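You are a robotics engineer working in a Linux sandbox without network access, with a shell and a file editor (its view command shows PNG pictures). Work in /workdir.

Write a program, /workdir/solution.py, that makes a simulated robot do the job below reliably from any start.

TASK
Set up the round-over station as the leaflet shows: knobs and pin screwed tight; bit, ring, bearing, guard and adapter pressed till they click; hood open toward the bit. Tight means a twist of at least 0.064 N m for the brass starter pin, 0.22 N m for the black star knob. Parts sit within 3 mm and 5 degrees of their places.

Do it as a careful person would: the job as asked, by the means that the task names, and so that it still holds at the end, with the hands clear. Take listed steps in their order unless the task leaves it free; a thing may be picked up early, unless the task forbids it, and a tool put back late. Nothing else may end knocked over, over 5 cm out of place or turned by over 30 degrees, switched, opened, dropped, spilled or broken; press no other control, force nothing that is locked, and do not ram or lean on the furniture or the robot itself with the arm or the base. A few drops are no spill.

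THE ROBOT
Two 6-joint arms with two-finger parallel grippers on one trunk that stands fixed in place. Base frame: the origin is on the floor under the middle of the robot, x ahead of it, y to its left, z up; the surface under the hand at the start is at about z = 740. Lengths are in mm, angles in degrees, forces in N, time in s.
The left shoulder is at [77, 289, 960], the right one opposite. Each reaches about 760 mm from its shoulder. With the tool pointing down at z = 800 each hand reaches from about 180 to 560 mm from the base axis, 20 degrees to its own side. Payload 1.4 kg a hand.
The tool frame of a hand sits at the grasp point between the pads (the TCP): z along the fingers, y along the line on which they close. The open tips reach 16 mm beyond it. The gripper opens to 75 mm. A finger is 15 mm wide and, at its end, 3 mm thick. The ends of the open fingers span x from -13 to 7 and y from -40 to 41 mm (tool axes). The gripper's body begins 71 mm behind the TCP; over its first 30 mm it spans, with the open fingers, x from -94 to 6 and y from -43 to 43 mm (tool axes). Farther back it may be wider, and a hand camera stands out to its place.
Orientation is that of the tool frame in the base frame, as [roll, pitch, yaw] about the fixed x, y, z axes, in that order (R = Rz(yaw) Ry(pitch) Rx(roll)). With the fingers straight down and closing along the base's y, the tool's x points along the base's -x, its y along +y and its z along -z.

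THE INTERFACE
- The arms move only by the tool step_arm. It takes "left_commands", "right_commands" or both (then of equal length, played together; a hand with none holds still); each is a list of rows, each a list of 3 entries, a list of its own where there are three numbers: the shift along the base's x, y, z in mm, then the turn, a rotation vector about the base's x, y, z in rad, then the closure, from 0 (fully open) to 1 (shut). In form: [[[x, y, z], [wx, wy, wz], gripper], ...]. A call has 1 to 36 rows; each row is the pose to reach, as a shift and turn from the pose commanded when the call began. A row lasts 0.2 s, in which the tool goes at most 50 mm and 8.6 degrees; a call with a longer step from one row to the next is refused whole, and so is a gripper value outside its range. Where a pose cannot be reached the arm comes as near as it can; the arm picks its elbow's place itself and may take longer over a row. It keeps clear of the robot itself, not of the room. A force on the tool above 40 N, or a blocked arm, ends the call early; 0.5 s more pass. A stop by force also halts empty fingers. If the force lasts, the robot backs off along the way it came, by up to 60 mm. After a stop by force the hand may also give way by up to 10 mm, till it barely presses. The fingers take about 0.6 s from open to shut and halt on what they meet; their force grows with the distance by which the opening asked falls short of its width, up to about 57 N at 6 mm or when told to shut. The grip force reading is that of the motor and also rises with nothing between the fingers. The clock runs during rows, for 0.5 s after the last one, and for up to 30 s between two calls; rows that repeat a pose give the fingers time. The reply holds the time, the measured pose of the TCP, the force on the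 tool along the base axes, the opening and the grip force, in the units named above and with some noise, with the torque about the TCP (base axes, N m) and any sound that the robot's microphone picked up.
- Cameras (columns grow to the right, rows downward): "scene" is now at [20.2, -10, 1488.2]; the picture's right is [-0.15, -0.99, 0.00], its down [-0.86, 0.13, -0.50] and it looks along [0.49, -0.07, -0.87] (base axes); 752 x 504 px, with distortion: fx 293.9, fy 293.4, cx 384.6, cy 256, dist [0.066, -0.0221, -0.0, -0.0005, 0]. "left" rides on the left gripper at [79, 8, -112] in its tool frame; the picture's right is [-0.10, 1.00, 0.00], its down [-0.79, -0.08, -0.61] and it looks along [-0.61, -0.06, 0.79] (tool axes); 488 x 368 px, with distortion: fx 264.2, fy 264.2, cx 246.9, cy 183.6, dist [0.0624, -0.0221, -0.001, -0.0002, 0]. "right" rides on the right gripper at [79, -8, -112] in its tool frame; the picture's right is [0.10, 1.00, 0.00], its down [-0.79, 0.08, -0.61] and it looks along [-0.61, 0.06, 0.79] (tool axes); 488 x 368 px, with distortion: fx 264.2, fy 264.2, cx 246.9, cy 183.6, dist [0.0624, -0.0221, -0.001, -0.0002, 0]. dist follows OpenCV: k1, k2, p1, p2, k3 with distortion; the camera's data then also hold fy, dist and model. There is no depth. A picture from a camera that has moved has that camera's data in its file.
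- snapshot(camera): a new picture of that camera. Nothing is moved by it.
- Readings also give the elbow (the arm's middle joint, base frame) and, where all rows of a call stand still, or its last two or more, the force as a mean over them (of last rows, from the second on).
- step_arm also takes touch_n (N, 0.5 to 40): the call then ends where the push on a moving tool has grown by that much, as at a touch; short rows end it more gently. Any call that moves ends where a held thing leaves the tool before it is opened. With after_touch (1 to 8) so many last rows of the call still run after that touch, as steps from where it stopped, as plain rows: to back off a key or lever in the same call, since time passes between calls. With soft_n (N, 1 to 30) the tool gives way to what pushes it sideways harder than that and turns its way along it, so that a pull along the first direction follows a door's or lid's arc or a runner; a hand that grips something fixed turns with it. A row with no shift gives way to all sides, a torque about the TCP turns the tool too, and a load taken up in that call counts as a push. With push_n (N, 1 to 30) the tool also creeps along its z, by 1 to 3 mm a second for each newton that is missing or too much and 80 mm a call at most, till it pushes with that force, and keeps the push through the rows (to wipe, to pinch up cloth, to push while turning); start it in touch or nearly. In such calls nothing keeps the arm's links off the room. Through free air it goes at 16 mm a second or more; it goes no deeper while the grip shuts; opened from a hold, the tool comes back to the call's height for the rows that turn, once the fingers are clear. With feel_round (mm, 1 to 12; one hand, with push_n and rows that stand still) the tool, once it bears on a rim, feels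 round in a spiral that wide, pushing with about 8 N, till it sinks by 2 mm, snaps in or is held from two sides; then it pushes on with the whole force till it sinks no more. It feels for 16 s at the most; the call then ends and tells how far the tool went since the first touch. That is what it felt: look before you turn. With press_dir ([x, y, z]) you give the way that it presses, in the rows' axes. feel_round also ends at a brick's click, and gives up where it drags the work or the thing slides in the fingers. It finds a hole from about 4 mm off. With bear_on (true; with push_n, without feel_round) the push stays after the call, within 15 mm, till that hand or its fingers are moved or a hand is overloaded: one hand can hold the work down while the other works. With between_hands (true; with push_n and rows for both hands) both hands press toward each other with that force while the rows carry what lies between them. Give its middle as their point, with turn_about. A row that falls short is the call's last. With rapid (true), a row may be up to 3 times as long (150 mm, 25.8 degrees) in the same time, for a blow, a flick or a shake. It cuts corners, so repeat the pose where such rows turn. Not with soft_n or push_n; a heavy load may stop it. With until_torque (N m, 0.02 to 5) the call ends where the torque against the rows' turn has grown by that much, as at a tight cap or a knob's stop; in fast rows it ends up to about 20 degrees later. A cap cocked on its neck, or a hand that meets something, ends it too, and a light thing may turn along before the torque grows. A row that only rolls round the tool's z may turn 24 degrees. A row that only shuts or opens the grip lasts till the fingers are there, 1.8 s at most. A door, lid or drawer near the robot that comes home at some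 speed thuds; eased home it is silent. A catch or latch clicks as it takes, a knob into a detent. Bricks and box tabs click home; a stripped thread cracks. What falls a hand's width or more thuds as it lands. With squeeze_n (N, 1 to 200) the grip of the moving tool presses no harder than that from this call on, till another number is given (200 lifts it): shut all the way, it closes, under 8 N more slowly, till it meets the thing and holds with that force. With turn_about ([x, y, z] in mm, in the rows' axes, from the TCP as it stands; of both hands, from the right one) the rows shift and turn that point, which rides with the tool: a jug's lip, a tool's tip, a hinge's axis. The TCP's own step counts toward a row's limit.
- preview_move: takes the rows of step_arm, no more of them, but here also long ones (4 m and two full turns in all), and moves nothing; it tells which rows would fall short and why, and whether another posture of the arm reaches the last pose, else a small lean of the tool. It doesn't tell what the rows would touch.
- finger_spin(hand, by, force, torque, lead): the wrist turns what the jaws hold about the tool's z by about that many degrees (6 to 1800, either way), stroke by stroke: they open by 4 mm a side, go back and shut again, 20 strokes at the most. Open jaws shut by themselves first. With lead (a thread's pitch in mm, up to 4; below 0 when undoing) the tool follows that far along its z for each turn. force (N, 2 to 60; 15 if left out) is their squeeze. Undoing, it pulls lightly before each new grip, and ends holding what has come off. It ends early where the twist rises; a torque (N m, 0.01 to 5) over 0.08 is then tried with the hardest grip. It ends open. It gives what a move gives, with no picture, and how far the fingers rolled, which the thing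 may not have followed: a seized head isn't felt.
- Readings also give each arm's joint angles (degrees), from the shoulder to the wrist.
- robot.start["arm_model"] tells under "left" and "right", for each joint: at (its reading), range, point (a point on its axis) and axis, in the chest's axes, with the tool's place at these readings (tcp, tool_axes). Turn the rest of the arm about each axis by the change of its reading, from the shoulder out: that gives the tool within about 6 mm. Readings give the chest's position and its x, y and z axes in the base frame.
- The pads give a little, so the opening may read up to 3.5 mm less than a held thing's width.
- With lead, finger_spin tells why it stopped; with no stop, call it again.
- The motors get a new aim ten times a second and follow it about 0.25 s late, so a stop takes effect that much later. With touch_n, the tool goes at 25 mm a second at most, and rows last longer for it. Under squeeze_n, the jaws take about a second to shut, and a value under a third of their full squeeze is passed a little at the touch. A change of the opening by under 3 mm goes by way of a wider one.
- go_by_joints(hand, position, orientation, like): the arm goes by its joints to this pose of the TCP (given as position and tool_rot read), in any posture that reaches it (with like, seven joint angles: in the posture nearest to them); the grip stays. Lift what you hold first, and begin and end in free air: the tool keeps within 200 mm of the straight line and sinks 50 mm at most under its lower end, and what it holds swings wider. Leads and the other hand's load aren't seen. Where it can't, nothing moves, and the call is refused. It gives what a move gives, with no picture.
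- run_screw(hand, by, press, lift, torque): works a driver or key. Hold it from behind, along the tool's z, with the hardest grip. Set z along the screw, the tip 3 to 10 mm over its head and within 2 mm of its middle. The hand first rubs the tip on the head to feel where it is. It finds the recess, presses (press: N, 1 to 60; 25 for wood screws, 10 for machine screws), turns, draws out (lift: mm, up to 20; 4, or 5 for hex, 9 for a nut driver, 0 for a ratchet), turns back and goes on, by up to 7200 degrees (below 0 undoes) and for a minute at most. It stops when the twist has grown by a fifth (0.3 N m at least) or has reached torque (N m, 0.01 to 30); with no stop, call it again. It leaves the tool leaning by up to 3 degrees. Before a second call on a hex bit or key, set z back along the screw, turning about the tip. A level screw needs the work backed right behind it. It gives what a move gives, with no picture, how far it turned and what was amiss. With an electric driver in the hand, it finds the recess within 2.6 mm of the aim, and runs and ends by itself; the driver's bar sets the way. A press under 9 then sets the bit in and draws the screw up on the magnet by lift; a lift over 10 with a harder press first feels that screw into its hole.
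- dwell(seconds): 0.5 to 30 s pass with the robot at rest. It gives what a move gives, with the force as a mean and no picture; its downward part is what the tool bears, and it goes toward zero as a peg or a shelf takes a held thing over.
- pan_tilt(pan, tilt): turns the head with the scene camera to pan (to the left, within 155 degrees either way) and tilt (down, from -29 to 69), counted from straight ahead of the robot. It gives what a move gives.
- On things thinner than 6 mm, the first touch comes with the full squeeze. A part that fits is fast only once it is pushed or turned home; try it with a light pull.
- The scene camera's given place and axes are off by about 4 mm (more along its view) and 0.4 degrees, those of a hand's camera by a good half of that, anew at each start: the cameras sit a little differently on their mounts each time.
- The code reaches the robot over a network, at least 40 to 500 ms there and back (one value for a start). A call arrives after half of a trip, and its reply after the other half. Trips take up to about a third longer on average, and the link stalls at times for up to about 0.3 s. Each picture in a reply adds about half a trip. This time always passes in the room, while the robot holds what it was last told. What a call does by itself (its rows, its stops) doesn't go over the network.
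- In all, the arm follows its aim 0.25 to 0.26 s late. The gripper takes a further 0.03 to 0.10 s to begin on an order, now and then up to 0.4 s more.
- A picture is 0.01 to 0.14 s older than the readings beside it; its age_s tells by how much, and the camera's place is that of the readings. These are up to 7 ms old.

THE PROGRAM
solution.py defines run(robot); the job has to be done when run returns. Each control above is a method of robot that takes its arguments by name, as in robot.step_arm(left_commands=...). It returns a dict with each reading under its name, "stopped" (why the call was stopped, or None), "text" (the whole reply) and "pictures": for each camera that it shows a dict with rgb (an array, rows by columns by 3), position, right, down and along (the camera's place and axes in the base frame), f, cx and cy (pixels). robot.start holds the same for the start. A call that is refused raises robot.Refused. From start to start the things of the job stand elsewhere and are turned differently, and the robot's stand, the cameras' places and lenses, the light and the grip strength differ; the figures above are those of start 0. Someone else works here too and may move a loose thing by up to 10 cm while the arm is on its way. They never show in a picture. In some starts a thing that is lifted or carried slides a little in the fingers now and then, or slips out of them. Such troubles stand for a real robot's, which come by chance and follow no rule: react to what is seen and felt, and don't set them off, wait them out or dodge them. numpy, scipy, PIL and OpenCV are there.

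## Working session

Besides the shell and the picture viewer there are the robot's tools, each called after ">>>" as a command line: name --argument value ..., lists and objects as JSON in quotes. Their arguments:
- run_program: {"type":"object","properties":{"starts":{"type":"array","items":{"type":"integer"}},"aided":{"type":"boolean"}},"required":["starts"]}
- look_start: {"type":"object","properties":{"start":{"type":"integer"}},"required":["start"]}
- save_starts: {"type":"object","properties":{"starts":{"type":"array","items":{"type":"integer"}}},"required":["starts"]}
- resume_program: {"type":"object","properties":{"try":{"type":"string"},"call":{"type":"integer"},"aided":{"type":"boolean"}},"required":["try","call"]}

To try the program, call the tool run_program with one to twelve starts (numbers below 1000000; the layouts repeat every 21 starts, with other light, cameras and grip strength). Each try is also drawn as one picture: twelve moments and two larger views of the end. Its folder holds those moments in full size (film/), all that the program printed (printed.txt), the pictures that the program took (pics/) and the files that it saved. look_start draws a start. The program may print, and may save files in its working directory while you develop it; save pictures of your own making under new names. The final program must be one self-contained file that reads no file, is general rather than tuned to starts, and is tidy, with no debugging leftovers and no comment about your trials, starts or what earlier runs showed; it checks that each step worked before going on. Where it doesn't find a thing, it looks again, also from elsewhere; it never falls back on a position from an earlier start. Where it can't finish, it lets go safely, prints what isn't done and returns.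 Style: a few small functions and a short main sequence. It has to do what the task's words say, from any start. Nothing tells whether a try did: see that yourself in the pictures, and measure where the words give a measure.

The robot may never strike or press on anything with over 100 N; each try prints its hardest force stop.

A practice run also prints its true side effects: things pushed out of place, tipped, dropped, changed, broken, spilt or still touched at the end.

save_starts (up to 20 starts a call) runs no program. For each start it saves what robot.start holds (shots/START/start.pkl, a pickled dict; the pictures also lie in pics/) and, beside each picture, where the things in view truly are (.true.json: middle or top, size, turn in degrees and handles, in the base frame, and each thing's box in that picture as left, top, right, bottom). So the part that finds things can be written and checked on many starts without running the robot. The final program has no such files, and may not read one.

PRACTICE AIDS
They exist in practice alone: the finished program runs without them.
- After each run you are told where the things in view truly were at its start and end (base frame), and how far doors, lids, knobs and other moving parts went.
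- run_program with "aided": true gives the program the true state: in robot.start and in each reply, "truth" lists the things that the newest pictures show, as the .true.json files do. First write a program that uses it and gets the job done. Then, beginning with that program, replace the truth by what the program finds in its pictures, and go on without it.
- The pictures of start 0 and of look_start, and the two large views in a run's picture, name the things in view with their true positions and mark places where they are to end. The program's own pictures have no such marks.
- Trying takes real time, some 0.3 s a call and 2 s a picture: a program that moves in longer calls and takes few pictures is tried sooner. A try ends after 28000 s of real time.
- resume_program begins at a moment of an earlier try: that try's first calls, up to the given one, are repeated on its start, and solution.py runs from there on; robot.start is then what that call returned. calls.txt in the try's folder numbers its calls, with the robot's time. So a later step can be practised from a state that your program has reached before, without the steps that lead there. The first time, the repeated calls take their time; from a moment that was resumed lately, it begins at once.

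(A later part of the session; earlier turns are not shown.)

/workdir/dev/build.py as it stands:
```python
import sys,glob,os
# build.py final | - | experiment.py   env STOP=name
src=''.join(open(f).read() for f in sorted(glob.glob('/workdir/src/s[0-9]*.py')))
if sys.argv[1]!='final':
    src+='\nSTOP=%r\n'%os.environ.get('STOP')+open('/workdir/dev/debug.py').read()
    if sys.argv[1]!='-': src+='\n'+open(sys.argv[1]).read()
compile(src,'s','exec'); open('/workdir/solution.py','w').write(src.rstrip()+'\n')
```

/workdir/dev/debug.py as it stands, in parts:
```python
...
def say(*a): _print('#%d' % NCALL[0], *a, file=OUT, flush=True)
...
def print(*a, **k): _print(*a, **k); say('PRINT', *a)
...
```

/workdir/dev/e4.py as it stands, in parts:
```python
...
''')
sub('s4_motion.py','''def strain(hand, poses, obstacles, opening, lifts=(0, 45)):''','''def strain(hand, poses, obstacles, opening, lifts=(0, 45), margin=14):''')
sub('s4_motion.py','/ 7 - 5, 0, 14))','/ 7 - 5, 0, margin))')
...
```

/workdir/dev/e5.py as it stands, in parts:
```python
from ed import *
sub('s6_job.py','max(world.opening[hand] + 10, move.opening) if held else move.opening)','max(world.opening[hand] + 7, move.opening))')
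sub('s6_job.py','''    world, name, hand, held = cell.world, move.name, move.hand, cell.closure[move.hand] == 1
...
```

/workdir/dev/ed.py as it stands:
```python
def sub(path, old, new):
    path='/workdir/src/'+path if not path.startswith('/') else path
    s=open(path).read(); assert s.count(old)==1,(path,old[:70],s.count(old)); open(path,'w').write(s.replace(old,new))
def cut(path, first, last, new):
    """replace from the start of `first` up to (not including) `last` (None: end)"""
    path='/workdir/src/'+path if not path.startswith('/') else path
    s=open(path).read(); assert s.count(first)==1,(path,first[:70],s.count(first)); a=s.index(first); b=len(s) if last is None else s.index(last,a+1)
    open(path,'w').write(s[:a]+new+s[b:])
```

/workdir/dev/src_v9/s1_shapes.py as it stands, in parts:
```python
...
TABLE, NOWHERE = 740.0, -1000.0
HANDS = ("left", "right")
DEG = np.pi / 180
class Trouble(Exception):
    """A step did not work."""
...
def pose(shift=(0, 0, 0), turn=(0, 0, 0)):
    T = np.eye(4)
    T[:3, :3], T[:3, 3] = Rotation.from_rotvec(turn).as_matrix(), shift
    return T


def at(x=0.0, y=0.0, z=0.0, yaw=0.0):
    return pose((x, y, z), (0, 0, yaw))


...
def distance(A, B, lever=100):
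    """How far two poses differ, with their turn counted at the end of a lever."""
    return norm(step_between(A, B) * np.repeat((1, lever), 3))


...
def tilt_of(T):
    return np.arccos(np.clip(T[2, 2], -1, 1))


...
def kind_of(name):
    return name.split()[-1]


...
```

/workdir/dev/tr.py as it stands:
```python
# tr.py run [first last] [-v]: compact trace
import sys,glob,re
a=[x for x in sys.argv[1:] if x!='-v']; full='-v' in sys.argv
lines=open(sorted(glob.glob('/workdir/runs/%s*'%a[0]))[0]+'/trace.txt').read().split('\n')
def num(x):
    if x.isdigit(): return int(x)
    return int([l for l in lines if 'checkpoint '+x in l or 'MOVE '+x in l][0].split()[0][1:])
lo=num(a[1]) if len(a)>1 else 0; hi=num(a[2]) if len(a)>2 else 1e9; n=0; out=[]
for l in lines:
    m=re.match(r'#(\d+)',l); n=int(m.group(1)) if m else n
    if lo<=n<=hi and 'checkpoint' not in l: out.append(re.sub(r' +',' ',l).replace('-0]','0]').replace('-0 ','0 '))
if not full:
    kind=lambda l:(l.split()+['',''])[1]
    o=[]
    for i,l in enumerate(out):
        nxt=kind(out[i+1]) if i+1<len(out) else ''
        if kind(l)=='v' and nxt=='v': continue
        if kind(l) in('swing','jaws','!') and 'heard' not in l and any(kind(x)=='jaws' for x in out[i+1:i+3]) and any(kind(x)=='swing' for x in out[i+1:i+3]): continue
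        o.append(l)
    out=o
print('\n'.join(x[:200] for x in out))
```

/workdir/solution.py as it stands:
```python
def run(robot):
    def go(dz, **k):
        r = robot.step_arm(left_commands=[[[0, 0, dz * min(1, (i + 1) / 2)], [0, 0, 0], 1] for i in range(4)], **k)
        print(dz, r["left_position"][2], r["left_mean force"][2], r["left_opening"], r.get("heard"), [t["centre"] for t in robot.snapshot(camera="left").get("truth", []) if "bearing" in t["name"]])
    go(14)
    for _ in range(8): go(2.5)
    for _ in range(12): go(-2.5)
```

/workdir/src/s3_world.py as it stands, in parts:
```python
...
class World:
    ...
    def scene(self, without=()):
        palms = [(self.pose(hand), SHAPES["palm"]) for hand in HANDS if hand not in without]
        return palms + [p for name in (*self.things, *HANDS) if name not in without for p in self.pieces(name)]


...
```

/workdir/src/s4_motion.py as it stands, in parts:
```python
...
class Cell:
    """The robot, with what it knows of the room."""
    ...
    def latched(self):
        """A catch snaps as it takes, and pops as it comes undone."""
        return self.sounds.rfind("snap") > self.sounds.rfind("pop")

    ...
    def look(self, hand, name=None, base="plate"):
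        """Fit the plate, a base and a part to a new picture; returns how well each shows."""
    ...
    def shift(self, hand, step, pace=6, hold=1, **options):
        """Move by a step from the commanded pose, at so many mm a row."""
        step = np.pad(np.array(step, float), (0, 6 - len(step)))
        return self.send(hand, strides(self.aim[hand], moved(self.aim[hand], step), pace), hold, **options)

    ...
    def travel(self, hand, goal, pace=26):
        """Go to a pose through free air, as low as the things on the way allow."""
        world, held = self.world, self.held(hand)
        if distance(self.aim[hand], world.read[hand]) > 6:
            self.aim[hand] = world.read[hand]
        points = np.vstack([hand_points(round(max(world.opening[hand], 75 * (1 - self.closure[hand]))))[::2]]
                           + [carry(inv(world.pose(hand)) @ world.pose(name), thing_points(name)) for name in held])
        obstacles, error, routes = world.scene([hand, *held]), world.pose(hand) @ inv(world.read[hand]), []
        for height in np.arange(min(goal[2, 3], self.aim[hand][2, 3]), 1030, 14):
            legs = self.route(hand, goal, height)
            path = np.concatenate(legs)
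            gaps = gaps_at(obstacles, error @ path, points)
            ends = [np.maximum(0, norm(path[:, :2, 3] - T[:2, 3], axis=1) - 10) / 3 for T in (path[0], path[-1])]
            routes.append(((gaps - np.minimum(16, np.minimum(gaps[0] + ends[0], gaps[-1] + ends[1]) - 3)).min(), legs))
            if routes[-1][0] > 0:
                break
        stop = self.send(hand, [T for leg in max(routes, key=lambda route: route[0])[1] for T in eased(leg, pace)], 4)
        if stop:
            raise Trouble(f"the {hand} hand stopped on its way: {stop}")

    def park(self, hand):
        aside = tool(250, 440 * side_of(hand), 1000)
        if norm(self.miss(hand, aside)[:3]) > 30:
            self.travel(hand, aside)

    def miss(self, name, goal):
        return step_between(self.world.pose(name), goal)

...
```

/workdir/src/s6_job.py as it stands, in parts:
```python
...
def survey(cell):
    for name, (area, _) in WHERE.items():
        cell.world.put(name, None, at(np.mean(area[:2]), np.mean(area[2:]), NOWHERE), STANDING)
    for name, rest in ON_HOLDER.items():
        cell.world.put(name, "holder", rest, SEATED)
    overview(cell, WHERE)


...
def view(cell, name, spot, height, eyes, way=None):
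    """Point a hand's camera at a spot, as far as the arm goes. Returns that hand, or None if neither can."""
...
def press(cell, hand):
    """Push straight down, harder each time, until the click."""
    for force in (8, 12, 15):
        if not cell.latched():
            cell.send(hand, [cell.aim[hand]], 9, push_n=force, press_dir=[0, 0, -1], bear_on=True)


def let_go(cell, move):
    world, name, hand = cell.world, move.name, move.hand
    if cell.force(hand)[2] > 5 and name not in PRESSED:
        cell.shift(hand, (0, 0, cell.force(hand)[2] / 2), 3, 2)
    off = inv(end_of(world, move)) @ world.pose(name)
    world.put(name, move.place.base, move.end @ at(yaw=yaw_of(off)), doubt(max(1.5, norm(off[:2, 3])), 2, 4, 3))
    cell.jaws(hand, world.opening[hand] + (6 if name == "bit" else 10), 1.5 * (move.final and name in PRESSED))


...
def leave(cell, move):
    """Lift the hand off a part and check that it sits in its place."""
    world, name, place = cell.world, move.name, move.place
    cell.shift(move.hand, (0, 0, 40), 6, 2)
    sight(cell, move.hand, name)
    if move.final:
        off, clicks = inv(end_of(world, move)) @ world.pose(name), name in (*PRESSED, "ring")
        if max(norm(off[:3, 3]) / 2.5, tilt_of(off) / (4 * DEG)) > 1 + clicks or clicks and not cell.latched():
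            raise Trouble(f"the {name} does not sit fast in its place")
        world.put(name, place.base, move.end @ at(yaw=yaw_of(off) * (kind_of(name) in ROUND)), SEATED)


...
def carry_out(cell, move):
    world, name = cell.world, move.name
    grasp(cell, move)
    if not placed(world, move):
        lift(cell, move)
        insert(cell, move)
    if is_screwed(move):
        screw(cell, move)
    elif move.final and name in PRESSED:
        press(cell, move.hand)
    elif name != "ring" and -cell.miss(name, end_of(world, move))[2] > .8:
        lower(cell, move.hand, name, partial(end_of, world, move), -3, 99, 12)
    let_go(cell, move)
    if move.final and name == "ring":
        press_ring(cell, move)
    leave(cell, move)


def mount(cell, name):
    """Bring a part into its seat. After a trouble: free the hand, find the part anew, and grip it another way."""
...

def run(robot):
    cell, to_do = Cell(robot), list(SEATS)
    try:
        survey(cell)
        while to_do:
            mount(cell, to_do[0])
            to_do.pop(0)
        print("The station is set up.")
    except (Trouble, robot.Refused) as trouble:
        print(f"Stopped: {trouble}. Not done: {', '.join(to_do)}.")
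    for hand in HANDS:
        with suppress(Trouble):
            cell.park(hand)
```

```bash
cd /workdir/dev; cp -r ../src src_v10; cat > /tmp/e1.py <<'EOF'
from ed import *
sub('s4_motion.py', '''        obstacles, error, routes = world.scene([hand, *held]), world.pose(hand) @ inv(world.read[hand]), []
''', '''        obstacles, error, routes = world.scene([hand, *held]), world.pose(hand) @ inv(world.read[hand]), []
        margin = 36 if held else 16  # a part may sag in the fingers
''')
sub('s4_motion.py', "np.minimum(16, np.minimum(gaps[0]", "np.minimum(margin, np.minimum(gaps[0]")
sub('s6_job.py', '''def let_go(cell, move):''', '''def press_part(cell, hand):
    """Press the part in the hand home; if it doesn't click, draw it up a little and press again."""
    press(cell, hand)
    low = cell.world.pose(hand)
    for _ in range(10):
        if not cell.latched() and cell.miss(hand, low)[2] > -4.5:
            cell.shift(hand, (0, 0, 2.9), 3, 2)
    press(cell, hand)


def let_go(cell, move):''')
sub('s6_job.py', '''        press(cell, move.hand)
    elif name != "ring"''', '''        press_part(cell, move.hand)
    elif name != "ring"''')
sub('s6_job.py', '''        if max(norm(off[:3, 3]) / 2.5, tilt_of(off) / (4 * DEG)) > 1 + clicks or clicks and not cell.latched():
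            raise Trouble(f"the {name} does not sit fast in its place")
''', '''        error, silent = max(norm(off[:3, 3]) / 2.5, tilt_of(off) / (4 * DEG)), clicks and not cell.latched()
        if silent and error < .5 and name in ("ring", "adapter"):  # these cannot be tried with a pull
            print(f"The {name} sits fully home, though its click was not heard.")
        elif silent or error > 1 + clicks:
            raise Trouble(f"the {name} does not sit fast in its place")
''')
cut('s6_job.py', 'def run(robot):', None, '''def mount_all(cell, to_do):
    while to_do:
        mount(cell, to_do[0])
        to_do.pop(0)


def is_displaced(cell, name):
    """Look whether a mounted part has left its seat; if so, its place counts as unknown."""
    world, seat = cell.world, cell.world.rest[name]
    hand = view(cell, name, world.pose(name)[:2, 3], 110, [])
    gone = hand and cell.look(hand, name)[name] < SEEN
    if not gone and distance(world.pose(world.parent[name]) @ seat, world.pose(name), 35) < 3:
        return False
    world.put(name, None, at(*world.pose(name)[:2, 3], NOWHERE), STANDING)
    return True


def run(robot):
    cell, to_do = Cell(robot), list(SEATS)
    try:
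        survey(cell)
        mount_all(cell, to_do)
        to_do += [name for name in SEATS if kind_of(name) == "featherboard" and is_displaced(cell, name)]
        mount_all(cell, to_do)
        print("The station is set up.")
    except (Trouble, robot.Refused) as trouble:
        print(f"Stopped: {trouble}. Not done: {', '.join(to_do) or 'the last inspection'}.")
    for hand in HANDS:
        with suppress(Trouble):
            cell.park(hand)
''')
EOF
python3 /tmp/e1.py 2>&1 || (cd /workdir/dev; PYTHONPATH=. python3 /tmp/e1.py); python3 build.py -; cat ../src/s1_shapes.py ../src/s2_kin.py
```

```text
Traceback (most recent call last):
  File "/tmp/e1.py", line 1, in <module>
    from ed import *
ModuleNotFoundError: No module named 'ed'
"""Sets up the round-over station as its leaflet shows.

Every thing has a small solid model. Its edges are fitted to each picture, and one
Kalman filter joins these fits to the places of the things, the seat of a part in the
fingers and the errors of the arms and cameras. Lengths are in mm, angles in rad.
"""
from collections import namedtuple
from contextlib import suppress
from functools import lru_cache, partial
from itertools import product

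import cv2
import numpy as np
from numpy.linalg import inv, norm
from scipy.ndimage import grey_closing
from scipy.spatial import ConvexHull
from scipy.spatial.transform import Rotation

TABLE, NOWHERE = 740.0, -1000.0
HANDS = ("left", "right")
DEG = np.pi / 180


class Trouble(Exception):
    """A step did not work."""


class Lost(Trouble):
    """A part is not where it was thought to be."""


# ---------------------------------------------------------------- poses

def pose(shift=(0, 0, 0), turn=(0, 0, 0)):
    T = np.eye(4)
    T[:3, :3], T[:3, 3] = Rotation.from_rotvec(turn).as_matrix(), shift
    return T


def at(x=0.0, y=0.0, z=0.0, yaw=0.0):
    return pose((x, y, z), (0, 0, yaw))


def moved(T, step):
    """T shifted and turned about its own origin, along the base axes."""
    out = pose(T[:3, 3] + step[:3], step[3:])
    out[:3, :3] = out[:3, :3] @ T[:3, :3]
    return out


def step_between(A, B):
    """The step for which moved(A, step) is B."""
    return np.r_[B[:3, 3] - A[:3, 3], Rotation.from_matrix(B[:3, :3] @ A[:3, :3].T).as_rotvec()]


def distance(A, B, lever=100):
    """How far two poses differ, with their turn counted at the end of a lever."""
    return norm(step_between(A, B) * np.repeat((1, lever), 3))


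def carry(T, points):
    return points @ T[:3, :3].T + T[:3, 3]


def adjoint(T):
    R = T[:3, :3]
    return np.block([[R, np.cross(T[:3, 3], R.T).T], [np.zeros((3, 3)), R]])


def yaw_of(T):
    return np.arctan2(T[1, 0], T[0, 0])


def tilt_of(T):
    return np.arccos(np.clip(T[2, 2], -1, 1))


def degrees(first, last, gap):
    return np.arange(first, last + .1, gap) * DEG


def unit(v):
    return v / (norm(v, axis=-1, keepdims=True) + 1e-12)


# ---------------------------------------------------------------- solids

def line(a, b, gap=3.0):
    """Samples (place and direction) of a straight edge."""
    a, b = np.array(a, float), np.array(b, float)
    length = norm(b - a)
    n = int(max(1, min(length / gap, 8 + length / 10)))
    return np.c_[a + np.outer((np.arange(n) + .5) / n, b - a), np.tile(unit(b - a), (n, 1))]


def loop(outline, z):
    corners = np.c_[outline, np.full(len(outline), z)]
    return np.vstack([line(a, b) for a, b in zip(corners, np.roll(corners, -1, 0))])


def circle(x, y, r, z):
    a = np.linspace(0, 2 * np.pi, int(10 + 2 * r), endpoint=False)
    return np.c_[x + r * np.cos(a), y + r * np.sin(a), z + 0 * a, -np.sin(a), np.cos(a), 0 * a]


class Solid:
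    """A convex piece with its colour, its edges, upright bores (x, y, radius) and a rounded side (outline, low, high)."""

    def __init__(self, corners, colour, edges=(), bores=(), barrel=None):
        self.corners = np.array(corners, float)
        self.colour, self.bores, self.barrel = colour, bores, barrel
        self.edges = np.vstack([*edges, np.zeros((0, 6))])
        hull = ConvexHull(self.corners)
        self.planes = np.unique(hull.equations.round(5), axis=0)
        self.volume = hull.volume - sum(np.pi * r * r for _, _, r in bores) * np.ptp(self.corners[:, 2])
        self.middle = (self.corners.max(0) + self.corners.min(0)) / 2
        self.radius = norm(self.corners - self.middle, axis=1).max()

    def edges_from(self, eye):
        """The edges, with the two flanks of a rounded side as that eye sees them."""
        if not self.barrel:
            return self.edges
        outline, low, high = self.barrel
        bearings = np.angle((outline - eye[:2]) @ (1, 1j) / ((self.middle - eye)[:2] @ (1, 1j)))
        flanks = outline[[bearings.argmin(), bearings.argmax()]]
        return np.vstack([self.edges] + [line((*p, low), (*p, high), 2) for p in flanks])


def slab(outline, low, high):
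    return [(*p, z) for p in outline for z in (low, high)]


def rectangle(x0, x1, y0, y1):
    return [(x0, y0), (x1, y0), (x1, y1), (x0, y1)]


def box(x0, x1, y0, y1, low, high, colour, bores=(), marks=()):
    outline = rectangle(x0, x1, y0, y1)
    edges = [loop(outline, low), loop(outline, high), *marks]
    edges += [line((*p, low), (*p, high)) for p in outline] + [circle(*b, high) for b in bores]
    return Solid(slab(outline, low, high), colour, edges, bores)


def rod(r, low, high, colour, bore=0, x=0, y=0, top=None):
    rims = [circle(x, y, r, low), circle(x, y, top or r, high)]
    bores, barrel = [(x, y, bore)] if bore else [], (rims[0][:, :2], low, high)
    return Solid(np.vstack(rims)[:, :3], colour, rims + [circle(*b, high) for b in bores], bores, barrel)


def disc(r):
    return circle(0, 0, r, 0)[:, :2]


METAL = (np.nan,) * 3
WHITE, BLACK, DARK, GREY = (175, 182, 185), (25, 26, 29), (48, 50, 53), (58, 65, 72)
WOOD, BOARD, BRASS, SLATE = (165, 145, 110), (115, 88, 58), (120, 92, 34), (105, 115, 120)
YELLOW, ORANGE, RED, BLUE = (158, 128, 32), (175, 82, 30), (152, 51, 46), (31, 58, 112)
CHERRY = (145, 100, 72)


def plate_shape():
    """From the middle of the recess, at the top; x points away from the robot."""
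    arrow = [(0, 110.3), (-6.9, 96.1), (-2.2, 96.1), (-2.2, 76.8), (2.2, 76.8), (2.2, 96.1), (6.9, 96.1)]
    marks = [circle(x, y, 4, 0) for x in (-62.5, 133.5) for y in (-137.8, 137.8)]
    marks += [loop(np.add(arrow, (-54.5, 0)), 0), circle(0, 0, 28, -6.4)]
    foot = rectangle(-74.3, 144.8, -149.5, 149.5)
    return [box(-74.6, 145.1, -149.8, 149.8, -6.4, 0, WHITE, [(0, 0, 28), (-50, -64.9, 3.1)], marks),
            Solid(slab(foot, -39.8, -6.4), BLACK, [loop(foot, -39.8)], [(0, 0, 28)]),
            Solid(slab(disc(28), -30, -6.4), BLACK, [circle(0, 0, 21.7, -6.4)], [(0, 0, 21.7)]),
            rod(12.2, -30, -11.4, METAL, 5.6),
            rod(3, 0, 15.5, METAL, x=68, y=100), rod(3, 0, 15.5, METAL, x=68, y=-100)]


def holder_shape():
    return [box(-120, 120, -80, 80, 0, 18, WOOD, [(-95, 48, 6.9), (-95, 0, 3.5)]),
            rod(21, 18, 26, CHERRY, x=23, y=40), rod(6, 18, 23.2, CHERRY, x=-95, y=-48),
            box(40.2, 54.2, -62.2, -18.2, 18, 38, CHERRY),
            *[box(92.3, 106.3, y - 30, y + 30, 18, 46, CHERRY) for y in (-41, 41)],
            *[rod(2.5, 18, 26, METAL, x=-41, y=y) for y in (-40, 40)]]


def bit_shape():
    solids = [rod(6.35, 0, 25.4, METAL), rod(2.9, 40.3, 49.2, METAL)]
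    angles = np.array([-85, -65, -45, -25, -5, 15, 35, 55, 78]) * DEG
    radii = np.array([11.3, 11.5, 12.1, 13.8, 15.9, 16.2, 16.2, 16.2, 16.2])
    for side in (1, -1):
        rim = side * np.c_[radii * np.cos(angles), radii * np.sin(angles)]
        edges = [line((*p, z), (*q, z)) for k, z in ((1, 25.4), (1, 33.6), (.6, 40.3))
                 for p, q in zip(k * rim[:-1], k * rim[1:])] + [line((*rim[-1], 25.4), (*rim[-1], 33.6), 2)]
        rim = np.vstack([rim, -rim[:1]])
        solids += [Solid(slab(rim, 25.4, 33.6), YELLOW, edges, barrel=(rim, 25.4, 33.6)),
                   Solid(slab(.6 * rim, 33.6, 40.3), YELLOW)]
    return solids


def ring_shape():
    """Its underside has a bevel."""
    rims = [circle(0, 0, r, z) for r, z in ((27.9, 6.15), (27.9, 1.5), (26.7, 0), (17.9, 0), (17.9, 6.6))]
    return [Solid(np.vstack(rims)[:, :3], RED, rims, [(0, 0, 17.9)], (disc(27.9), 1.5, 6.15))]


def knob_shape():
    a = np.linspace(0, 2 * np.pi, 40, endpoint=False)
    star = np.c_[np.cos(a), np.sin(a)] * (14.55 + 2.55 * np.cos(5 * a))[:, None]
    edges = [loop(star, 41.4), loop(star, 55.5), circle(0, 0, 3.5, 55.5)]
    lobes = [Solid(slab(np.roll(star, 3 - 8 * i, 0)[:7], 41.4, 55.5), DARK) for i in range(5)]
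    return [rod(8.7, 0, 41.4, DARK), Solid(slab(disc(12), 41.4, 55.5), DARK, edges), *lobes]


def fence_shape():
    """From the middle between its two holes, at the underside."""
    bridge = [line((x, -29.7, z), (x, 29.7, z)) for x in (16.6, 26.4) for z in (0, 5.7)]
    solids = [box(-58.4, -40.5, -140, 140, 28.4, 49.9, METAL),
              Solid(slab(rectangle(16.6, 26.4, -29.7, 29.7), 0, 5.7), METAL, bridge)]
    for s in (-1, 1):
        solids += [box(-58.4, -40.5, s * 22.2, s * 140, 0, 28.4, BOARD),
                   box(-40.5, 26.4, s * 29.7, s * 140, 0, 5.7, METAL, [(0, s * 100, 3.3)])]
        solids += [rod(2.95, 49.9, 58.9, METAL, x=-49.4, y=s * y) for y in (14, 72, 112)]
    return solids


def hood_shape():
    """Open toward -x."""
    outer, inner = rectangle(-28, 28, -29.4, 29.4), rectangle(-28, 24.5, -25.9, 25.9)
    edges = [loop(outer, 35), loop(outer + inner[::-1], 1.5), line((*inner[0], 32.4), (*inner[3], 32.4))]
    edges += [line((*p, 1.5), (*p, 35)) for p in outer] + [line((*p, 1.5), (*p, 32.4)) for p in inner[::3]]
    walls = rectangle(-28, 28, -29.4, -25.9), rectangle(-28, 28, 25.9, 29.4), rectangle(24.5, 28, -29.4, 29.4)
    return [Solid(slab(outer, 32.4, 35), GREY, edges), rod(16.1, 37, 53.7, GREY, 12.7),
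            *[Solid(slab(wall, 0, 32.4), GREY) for wall in walls]]


def feather_shape():
    """From the middle between its two holes, at the underside of the bar; so is the guard."""
    sides = [y - k for y in 27.6 - 5.65 * np.arange(11) for k in (0, 3.1)]
    edges = [line((-18.4, y, -7), (-18.4, y + 5.6, -27.7), 7) for y in sides]
    edges += [line((-18.4, y + 5.6, -27.7), (-18.4, y + 2.5, -27.7)) for y in sides[::2]]
    comb = [(x, y + k, z) for x in (-18.4, -10) for y in sides[::21] for k, z in ((0, -7), (5.6, -27.7))]
    return [box(-9.2, 8, -33.5, 33.5, 0, 9.7, YELLOW, [(0, -20, 3.1), (0, 20, 3.1)]), Solid(comb, YELLOW, edges),
            box(-18.4, -9.2, -33.5, 33.5, -7, 9.7, YELLOW), box(-9, 8.2, -11.3, 11.3, 9.2, 27, YELLOW)]


def guard_shape():
    return [box(-9.9, 8, -25.2, 25.2, 0, 17.7, ORANGE, [(0, -14, 3.1), (0, 14, 3.1)]),
            box(-51, -9.9, -25.4, 25.4, 0, 3.7, ORANGE), box(-54, -51, -25.4, 25.4, -19.4, 3.7, ORANGE)]


def leaflet_shape():
    corners = np.array([(0, -210, 0), (0, 210, 0), (149, 210, 258), (149, -210, 258)], float)
    edges = [line(a, b) for a, b in zip(corners, np.roll(corners, -1, 0))]
    return [Solid([*corners, *(corners + (3, 0, 0))], WHITE, edges)]


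def finger_shape(side):
    """One finger in the tool frame, with the gripper shut."""
    sections = [[(front, side * outer, z), (back, side * inner, z), (front, side * inner, z),
                 (back, side * (.3 * inner + .7 * outer), z)]
                for z, front, back, inner, outer in ((16, 5.1, -4, 0, 2.95), (8, 6.25, -12.5, 0, 3.55),
                                                     (-9, 5, -25.6, .3, 7.3), (-26, 6.4, -42.8, 1.8, 12.5),
                                                     (-44, 6.2, -56, 2, 20.4), (-72, 8, -85, 2, 27))]
    solids = []
    for i, (a, b) in enumerate(zip(sections, sections[1:])):
        edges = [line(a[k], b[k], 1.5) for k in (0, 1) if i < 4] + ([line(a[2], a[0], .9)] if i == 0 else [])
        solids.append(Solid(a + b, (55, 55, 60), edges))
    return solids


SHAPES = {
    "table": [Solid(slab(rectangle(100, 950, -620, 900), -20, 0), SLATE)],
    "stand": [Solid(slab(rectangle(-90, 186, -425, 425), 830, 890), BLACK),
              *[Solid(slab(rectangle(0, 135, y - 65, y + 65), 890, 1010), BLACK) for y in (-300, 300)]],
    "plate": plate_shape(), "leaflet": leaflet_shape(), "holder": holder_shape(),
    "bit": bit_shape(), "ring": ring_shape(),
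    "pin": [rod(6.8, -.2, 29.6, BRASS, top=6.2), rod(2.6, -7.4, -.2, BRASS)],
    "bearing": [rod(9.7, .2, 7.4, METAL, 8.5), rod(8.5, .2, 7.4, DARK, 4.8), rod(4.8, .2, 7.4, METAL)],
    "knob": knob_shape(), "featherboard": feather_shape(), "guard": guard_shape(),
    "fence": fence_shape(), "hood": hood_shape(),
    "adapter": [rod(19.6, 0, 20.3, BLUE), rod(17.2, 20.3, 44.9, BLUE, 13.3)],
    "palm": [Solid(slab(rectangle(-94, 10, -68, 68), -101, -55), DARK)],
}
FINGERS = {side: finger_shape(side) for side in (-1, 1)}
ON_HOLDER = {
    "bit": at(-95, 48, 4), "pin": at(-95, 0, 18), "bearing": at(-95, -48, 23.2), "ring": at(23, 40, 26),
    "left knob": at(-41, 40, 18, -.31), "right knob": at(-41, -40, 18, -.31), "guard": at(47.2, -40.2, 38),
    "left featherboard": at(99.3, 41, 46), "right featherboard": at(99.3, -41, 46),
}
ROUND, FLAT = ("bit", "ring", "bearing", "pin", "knob", "adapter"), ("ring", "bearing")


def kind_of(name):
    return name.split()[-1]


def corners_of(name):
    return np.vstack([solid.corners for solid in SHAPES[kind_of(name)]])


def centre_of(name):
    solids = SHAPES[kind_of(name)]
    return np.average([solid.middle for solid in solids], 0, [solid.volume for solid in solids])


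@lru_cache
def stances(kind):
    """The poses in which a part rests steadily on a level surface, with its centre over the origin."""
    spins, found = degrees(0, 330 * (kind == "bit"), 30), []
    points = np.vstack([carry(at(yaw=spin), corners_of(kind) - centre_of(kind)) for spin in spins])
    rocked = np.c_[np.cos(degrees(0, 330, 30)), np.sin(degrees(0, 330, 30)), np.full(12, 2.5)]
    up = lambda T: tilt_of(T) if kind in ROUND else T[2, :3]
    for *normal, depth in sorted(ConvexHull(points).equations, key=lambda plane: -plane[3]):
        T = pose((0, 0, -depth), Rotation.align_vectors([(0, 0, -1)], [normal])[0].as_rotvec())
        steady = (points @ T[:3, :3].T @ unit(rocked).T).min(0).max() < depth + .1
        if steady and (kind not in FLAT or T[2, 2] > -.3) and all(norm(up(T) - up(other)) > .3 for other in found):
            found.append(T @ at(*-centre_of(kind)))
    return found


# ---------------------------------------------------------------- the arms' joints

JOINT_ZERO = np.array([0, 0, 90, 90, 90, 0]) * DEG
JOINT_RANGE = np.array([(-140, 165), (-80, 112), (33, 170), (-83, 83), (6, 174), (-119, 119)]) * DEG
DOWN = np.diag([-1.0, 1, -1, 1])


def side_of(hand):
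    return 1 if hand == "left" else -1


def other_than(hand):
    return HANDS[hand == "left"]


def chain(hand, q):
    """The tool's pose, and each joint's place and axis, at these joint angles."""
    s = side_of(hand)
    places = np.array([(60, 0, 919), (80, 0, 960), (80, 0, 1224), (325, 0, 1284), (325, 0, 1210), (325, 0, 1175.)])
    places[:, 1] = 300 * s
    axes = np.array([(0, 0, -s), (0, 1, 0), (0, 1, 0), (0, 1, 0), (s, 0, 0), (0, 0, s)], float)
    turns = Rotation.from_rotvec(axes * (q - JOINT_ZERO)[:, None]).as_matrix()
    T, links = np.eye(4), []
    for place, turn in zip(places, turns):
        T[:3, 3] += T[:3, :3] @ (place - turn @ place)
        T[:3, :3] = T[:3, :3] @ turn
        link = T.copy()
        link[:3, 3] = carry(T, place)
        links.append(link)
    T[:3, 3] = carry(T, np.array([281, 300 * s, 1043.7]))
    links = np.array(links)
    return T @ DOWN, links, np.einsum("nij,nj->ni", links[:, :3, :3], axes)


def joint_jacobian(T, links, axes):
    return np.vstack([np.cross(axes, T[:3, 3] - links[:, :3, 3]).T, axes.T])


def joints_for(hand, T):
    """The joint angles of tool poses with the elbow up; out of reach, they leave their range."""
    s, R = side_of(hand), (T @ DOWN)[..., :3, :3]
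    x, y, z = (T[..., :3, 3] + R @ (44, 0, 166.3) - (60, 300 * s, 960)).T
    swing = np.arctan2(y, x)
    wrist = Rotation.from_rotvec(swing[..., None] * (0, 0, -1)) * Rotation.from_matrix(R)
    slope, lean, roll = wrist.as_euler("YXZ").T
    u, v = np.hypot(x, y) + 74 * np.sin(slope) - 20, z + 74 * np.cos(slope)
    upper, fore, kink = 264, np.hypot(245, 60), np.arctan2(245, 60)
    bend = np.arccos(np.clip((u * u + v * v - upper ** 2 - fore ** 2) / (2 * upper * fore), -1, 1))
    shoulder = np.arctan2(u, v) - np.arctan2(fore * np.sin(bend), upper + fore * np.cos(bend))
    q = np.array([-s * swing, shoulder, bend - kink, slope - shoulder - bend + kink, s * lean, s * roll])
    return JOINT_ZERO + q.T


def joint_room(q):
    return np.minimum(q - JOINT_RANGE[:, 0], JOINT_RANGE[:, 1] - q).min(-1)


def error_basis(hand, q):
    """How a misplaced link, or a joint that sags under the arm's weight, moves the tool."""
    T, links, axes = chain(hand, q)
    columns = [adjoint(at(*-T[:3, 3]) @ link) for link in (at(*links[0, :3, 3]), *links)]
    masses = np.array([0, 1.5, 1.0, .4, .4, .9])
    centres = (links[:, :3, 3] + np.vstack([links[1:, :3, 3], T[:3, 3]])) / 2
    loads = [axes[j] @ np.cross(masses[j:] @ (centres[j:] - links[j, :3, 3]), (0, 0, -.01)) for j in range(1, 5)]
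    return np.hstack(columns + [joint_jacobian(T, links, axes)[:, 1:5] * loads])


ARM_DOUBT = np.r_[np.tile([1.5] * 3 + [.6 * DEG] * 3, 7), np.array([.1, .1, .4, .4]) * DEG]
```

>>> run_program --starts '[421,444]' --aided true

```text
start 421: the program ran to its end; ended at 1620 s after 684 calls; force stops 0; side effects: none; picture: runs/036_start421/film.png
truly, at the start (base frame, mm): aluminium fence middle [460.0, -452.0, 769.0], turned -6.0 degrees; grey dust hood middle [294.0, -234.0, 767.0], turned -96.0 degrees; yellow featherboard middle [515.0, 198.0, 786.0], turned -94.0 degrees; yellow featherboard middle [510.0, 116.0, 786.0], turned -94.0 degrees; yellow round-over bit middle [326.0, 217.0, 769.0], turned -94.0 degrees; red insert ring middle [443.0, 201.0, 769.0], turned -94.0 degrees; guide bearing middle [320.0, 121.0, 767.0], turned -94.0 degrees; brass starter pin middle [323.0, 169.0, 769.0], turned -94.0 degrees; orange bit guard middle [440.0, 121.0, 777.0], turned -94.0 degrees; blue hose adapter middle [548.0, -342.0, 762.0], turned -118.0 degrees; black star knob middle [380.0, 205.0, 786.0], turned -94.0 degrees; black star knob middle [374.0, 126.0, 786.0], turned -94.0 degrees; drilled bit holder middle [419.0, 163.0, 763.0], turned -94.0 degrees; brown slat middle [513.0, 307.0, 760.0], turned 0.0 degrees
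truly, at the end (base frame, mm): aluminium fence middle [492.0, -129.0, 809.0], turned -90.0 degrees; grey dust hood middle [497.0, -129.0, 807.0], turned -90.0 degrees; yellow featherboard middle [455.0, -37.0, 830.0], turned -90.0 degrees; yellow featherboard middle [454.0, -221.0, 830.0], turned -90.0 degrees; yellow round-over bit middle [440.0, -130.0, 771.0], turned 149.0 degrees; red insert ring middle [440.0, -130.0, 776.0], turned -126.0 degrees; guide bearing middle [440.0, -130.0, 791.0], turned -79.0 degrees; brass starter pin middle [390.0, -195.0, 791.0], turned -138.0 degrees; orange bit guard middle [436.0, -129.0, 829.0], turned -90.0 degrees; blue hose adapter middle [497.0, -129.0, 839.0], turned -94.0 degrees; black star knob middle [508.0, -30.0, 814.0], turned -155.0 degrees; black star knob middle [508.0, -230.0, 814.0], turned -168.0 degrees; red slat middle [513.0, 439.0, 760.0], turned 0.0 degrees; brown slat middle [513.0, 406.0, 760.0], turned 0.0 degrees; cream slat middle [513.0, 472.0, 760.0], turned 0.0 degrees; cream slat middle [513.0, 373.0, 760.0], turned 0.0 degrees
Trouble: the left knob slipped out of the fingers.
The station is set up.

start 444: the program ran to its end; ended at 1604 s after 687 calls; force stops 0; side effects: none; picture: runs/036_start444/film.png
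truly, at the start (base frame, mm): aluminium fence middle [543.0, -368.0, 769.0], turned 2.0 degrees; grey dust hood middle [363.0, -249.0, 767.0], turned -65.0 degrees; yellow featherboard middle [614.0, 259.0, 786.0], turned -110.0 degrees; yellow featherboard middle [585.0, 182.0, 786.0], turned -110.0 degrees; yellow round-over bit middle [438.0, 331.0, 769.0], turned -110.0 degrees; red insert ring middle [546.0, 283.0, 769.0], turned -110.0 degrees; guide bearing middle [405.0, 241.0, 767.0], turned -110.0 degrees; brass starter pin middle [422.0, 286.0, 769.0], turned -110.0 degrees; orange bit guard middle [520.0, 207.0, 777.0], turned -110.0 degrees; blue hose adapter middle [626.0, -182.0, 762.0], turned -63.0 degrees; black star knob middle [486.0, 305.0, 786.0], turned -110.0 degrees; black star knob middle [459.0, 230.0, 786.0], turned -110.0 degrees; red slat middle [513.0, 440.0, 760.0], turned 0.0 degrees; cream slat middle [513.0, 473.0, 760.0], turned 0.0 degrees; brown slat middle [513.0, 407.0, 760.0], turned 0.0 degrees; brown slat middle [513.0, 506.0, 760.0], turned 0.0 degrees
truly, at the end (base frame, mm): aluminium fence middle [493.0, -30.0, 809.0], turned -90.0 degrees; grey dust hood middle [497.0, -29.0, 807.0], turned -90.0 degrees; yellow featherboard middle [455.0, 63.0, 830.0], turned -91.0 degrees; yellow featherboard middle [454.0, -122.0, 830.0], turned -90.0 degrees; yellow round-over bit middle [440.0, -30.0, 771.0], turned -114.0 degrees; red insert ring middle [440.0, -30.0, 776.0], turned -126.0 degrees; guide bearing middle [440.0, -30.0, 791.0], turned -91.0 degrees; brass starter pin middle [390.0, -95.0, 791.0], turned -173.0 degrees; orange bit guard middle [437.0, -29.0, 829.0], turned -90.0 degrees; blue hose adapter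 middle [497.0, -29.0, 839.0], turned -51.0 degrees; black star knob middle [508.0, 70.0, 814.0], turned -131.0 degrees; black star knob middle [508.0, -130.0, 814.0], turned -167.0 degrees; red slat middle [513.0, 440.0, 760.0], turned 0.0 degrees; cream slat middle [513.0, 473.0, 760.0], turned 0.0 degrees; brown slat middle [513.0, 407.0, 760.0], turned 0.0 degrees; brown slat middle [513.0, 506.0, 760.0], turned 0.0 degrees
The station is set up.
```

```bash
cd /workdir/dev; python3 tr.py 036_start444 bearing pin | tail -22; echo; tail -12 ../runs/036_start444/trace.txt; tail -12 ../runs/036_start421/trace.txt; ls ../runs/036_start421
```

```text
#97 MOVE bearing left (393.6 239.8 781.4 y-9.0 t10.0) > bit True (423.7 -31.8 804.8 y10.7 t10.0)
#99 look plate 0.93 holder 0.89 bearing 0.79 (396.9 239.9 763.3 y-21.1 t0.0) <405 241 767 y-20 t0>
#100 v [1.1 -2.3 22.7|-0.2 -0.1 0.1] [0 0 1]
#101 look plate 0.93 holder 0.85 bearing 0.81 (397.0 240.0 763.3 y-21.1 t0.0) <405 241 767 y-20 t0>
#103 v [0.4 -0.6 0.6|-0.1 -0.0 -0.0] [0 0 0]
#104 jaws 17.3 [-1 0 1]
#106 look plate 0.87 bearing 0.93 (398.6 241.3 799.7 y-21.1 t0.6) <406 242 803 y-20 t0>
#106 insert
#108 look plate 0.85 bearing 0.80 (425.4 -29.6 830.9 y-2.0 t0.2) <437 -28 835 y-2 t0>
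#109 v [-1.2 -0.2 19.7|-0.0 0.0 -0.2] [0 0 1]
#110 look plate 0.80 bearing 0.85 (426.6 -31.7 806.7 y-1.5 t0.1) <439 -30 810 y-1 t0>
#123 v [-0.1 -0.1 2.4|0.1 -0.2 0.1] [2 -2 1]
#124 look plate 0.75 bearing 0.84 (427.5 -31.6 788.3 y-1.2 t0.5) <440 -30 792 y-1 t0>
#124 press
#125 ! heard snap
#125 push 8 (425.6 -31.5 803.2 y11.0 t10.1) [1 0 7] <-0.06 0.00 0.02>
#125 press
#125 let_go
#126 jaws 27.6 [-1 1 1]
#126 leave
#128 look plate 0.79 bearing 0.87 (427.7 -31.6 786.8 y-1.1 t1.1) <440 -30 791 y-1 t0>
#128 MOVE pin left (410.5 283.4 788.2 y14.9 t15.0) > plate True (373.1 -92.3 809.9 y-49.0 t15.0)

#675   press
#676     ! heard snap
#676   push 8 (446.3 -32.5 847.2 y-0.7 t21.9) [-1 1 7] <-0.15 0.41 -0.07>
#676   press
#676   let_go
#677   jaws 61.0 [-2 1 6]
#677   leave
#679   look plate 0.66 guard 0.90 (454.3 -31.9 829.5 y-0.1 t0.5) <437 -29 829 y0 t0>
#683   look plate 0.80 right featherboard 0.86 (452.1 -124.5 830.0 y-0.9 t0.1) <455 63 830 y-1 t0> <454 -122 830 y0 t0>
#686   look plate 0.83 left featherboard 0.80 (454.1 59.3 830.0 y-0.7 t0.1) <455 63 830 y-1 t0> <454 -122 830 y0 t0>
#686 PRINT The station is set up.
#687 END cpu 49
#675   press
#676     ! heard snap
#676   push 8 (452.4 -124.3 847.9 y0.9 t35.6) [-3 -1 8] <0.17 0.17 -0.03>
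#676   press
#676   let_go
#677   jaws 60.8 [-2 -1 3]
#677   leave
#679   look plate 0.75 guard 0.84 (459.0 -124.5 830.4 y0.9 t0.2) <436 -129 829 y0 t0>
#681   look plate 0.80 right featherboard 0.85 (460.3 -216.3 830.0 y0.4 t0.1) <455 -37 830 y0 t0> <454 -221 830 y0 t0>
#683   look plate 0.80 left featherboard 0.87 (458.3 -32.7 830.0 y0.8 t0.1) <455 -37 830 y0 t0> <454 -221 830 y0 t0>
#683 PRINT The station is set up.
#684 END cpu 60
calls.txt
film
film.png
log.pkl
pics
printed.txt
solution.py
trace.txt
```

View /workdir/runs/036_start421/film.png

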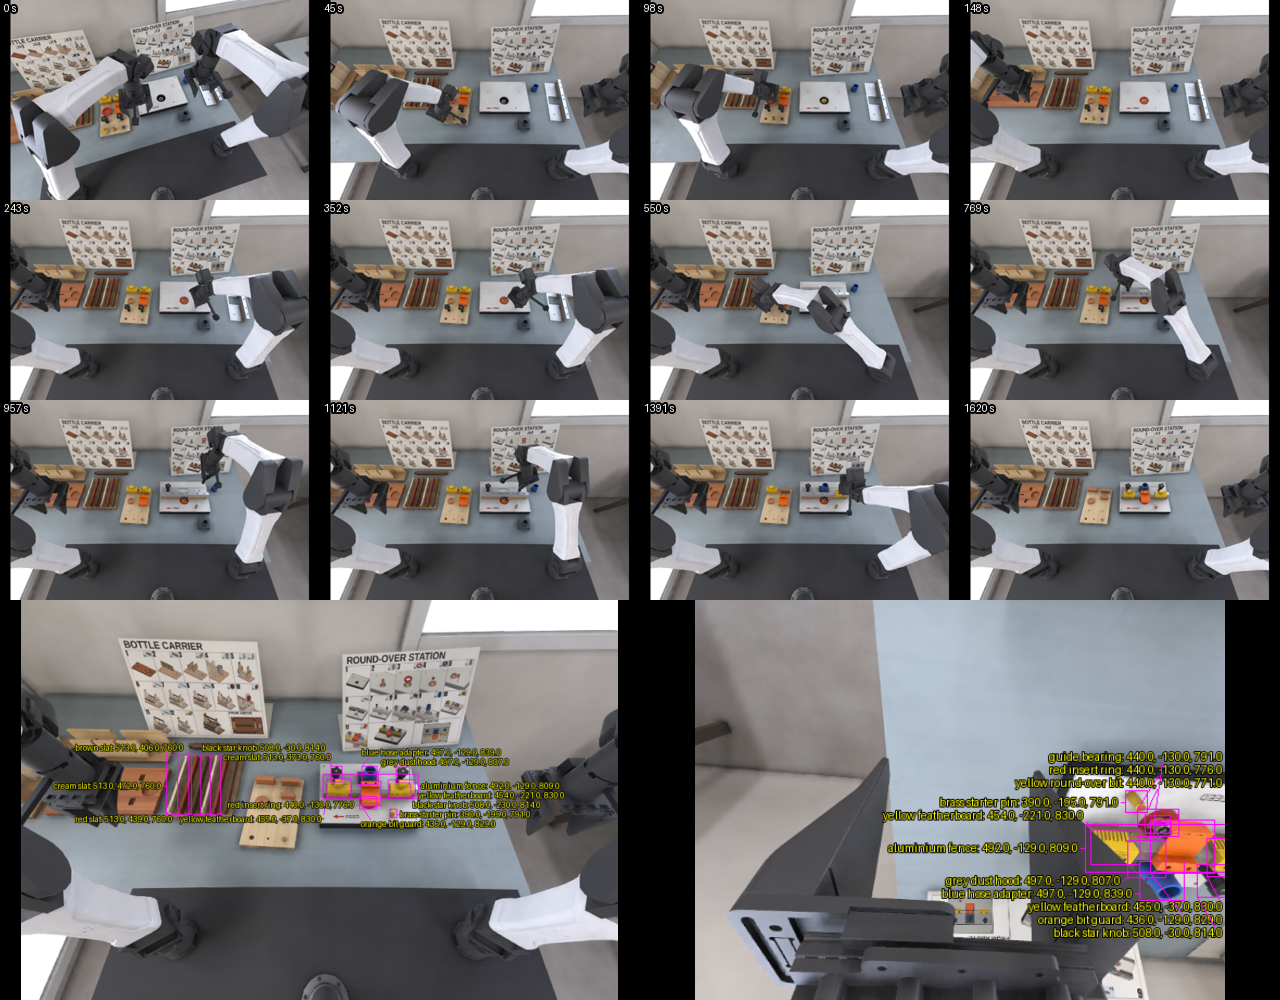

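```bash
cd /workdir/dev; cat > /tmp/deaf.py <<'EOF'
# experiment: the first snap of each part is not heard; one featherboard is reported as displaced
DEAF = [None, set()]
_take = Cell.take
def _deaf_take(self, reply):
    if 'snap' in (reply.get('heard') or '') and DEAF[0] not in DEAF[1]:
        DEAF[1].add(DEAF[0]); reply = dict(reply, heard=None); say('  (deaf)')
    _take(self, reply)
Cell.take = _deaf_take
_mount2 = mount
def mount(cell, name):
    DEAF[0] = name; return _mount2(cell, name)
_disp = is_displaced
def is_displaced(cell, name):
    r = _disp(cell, name); say('displaced', name, r)
    if not r and name.startswith(('left', 'right')[int(abs(cell.robot.start['left_position'][0]) * 10) % 2]):
        cell.world.put(name, None, at(*cell.world.pose(name)[:2, 3], NOWHERE), STANDING); return True
    return r
EOF
python3 build.py /tmp/deaf.py
```

```text
(no output)
```

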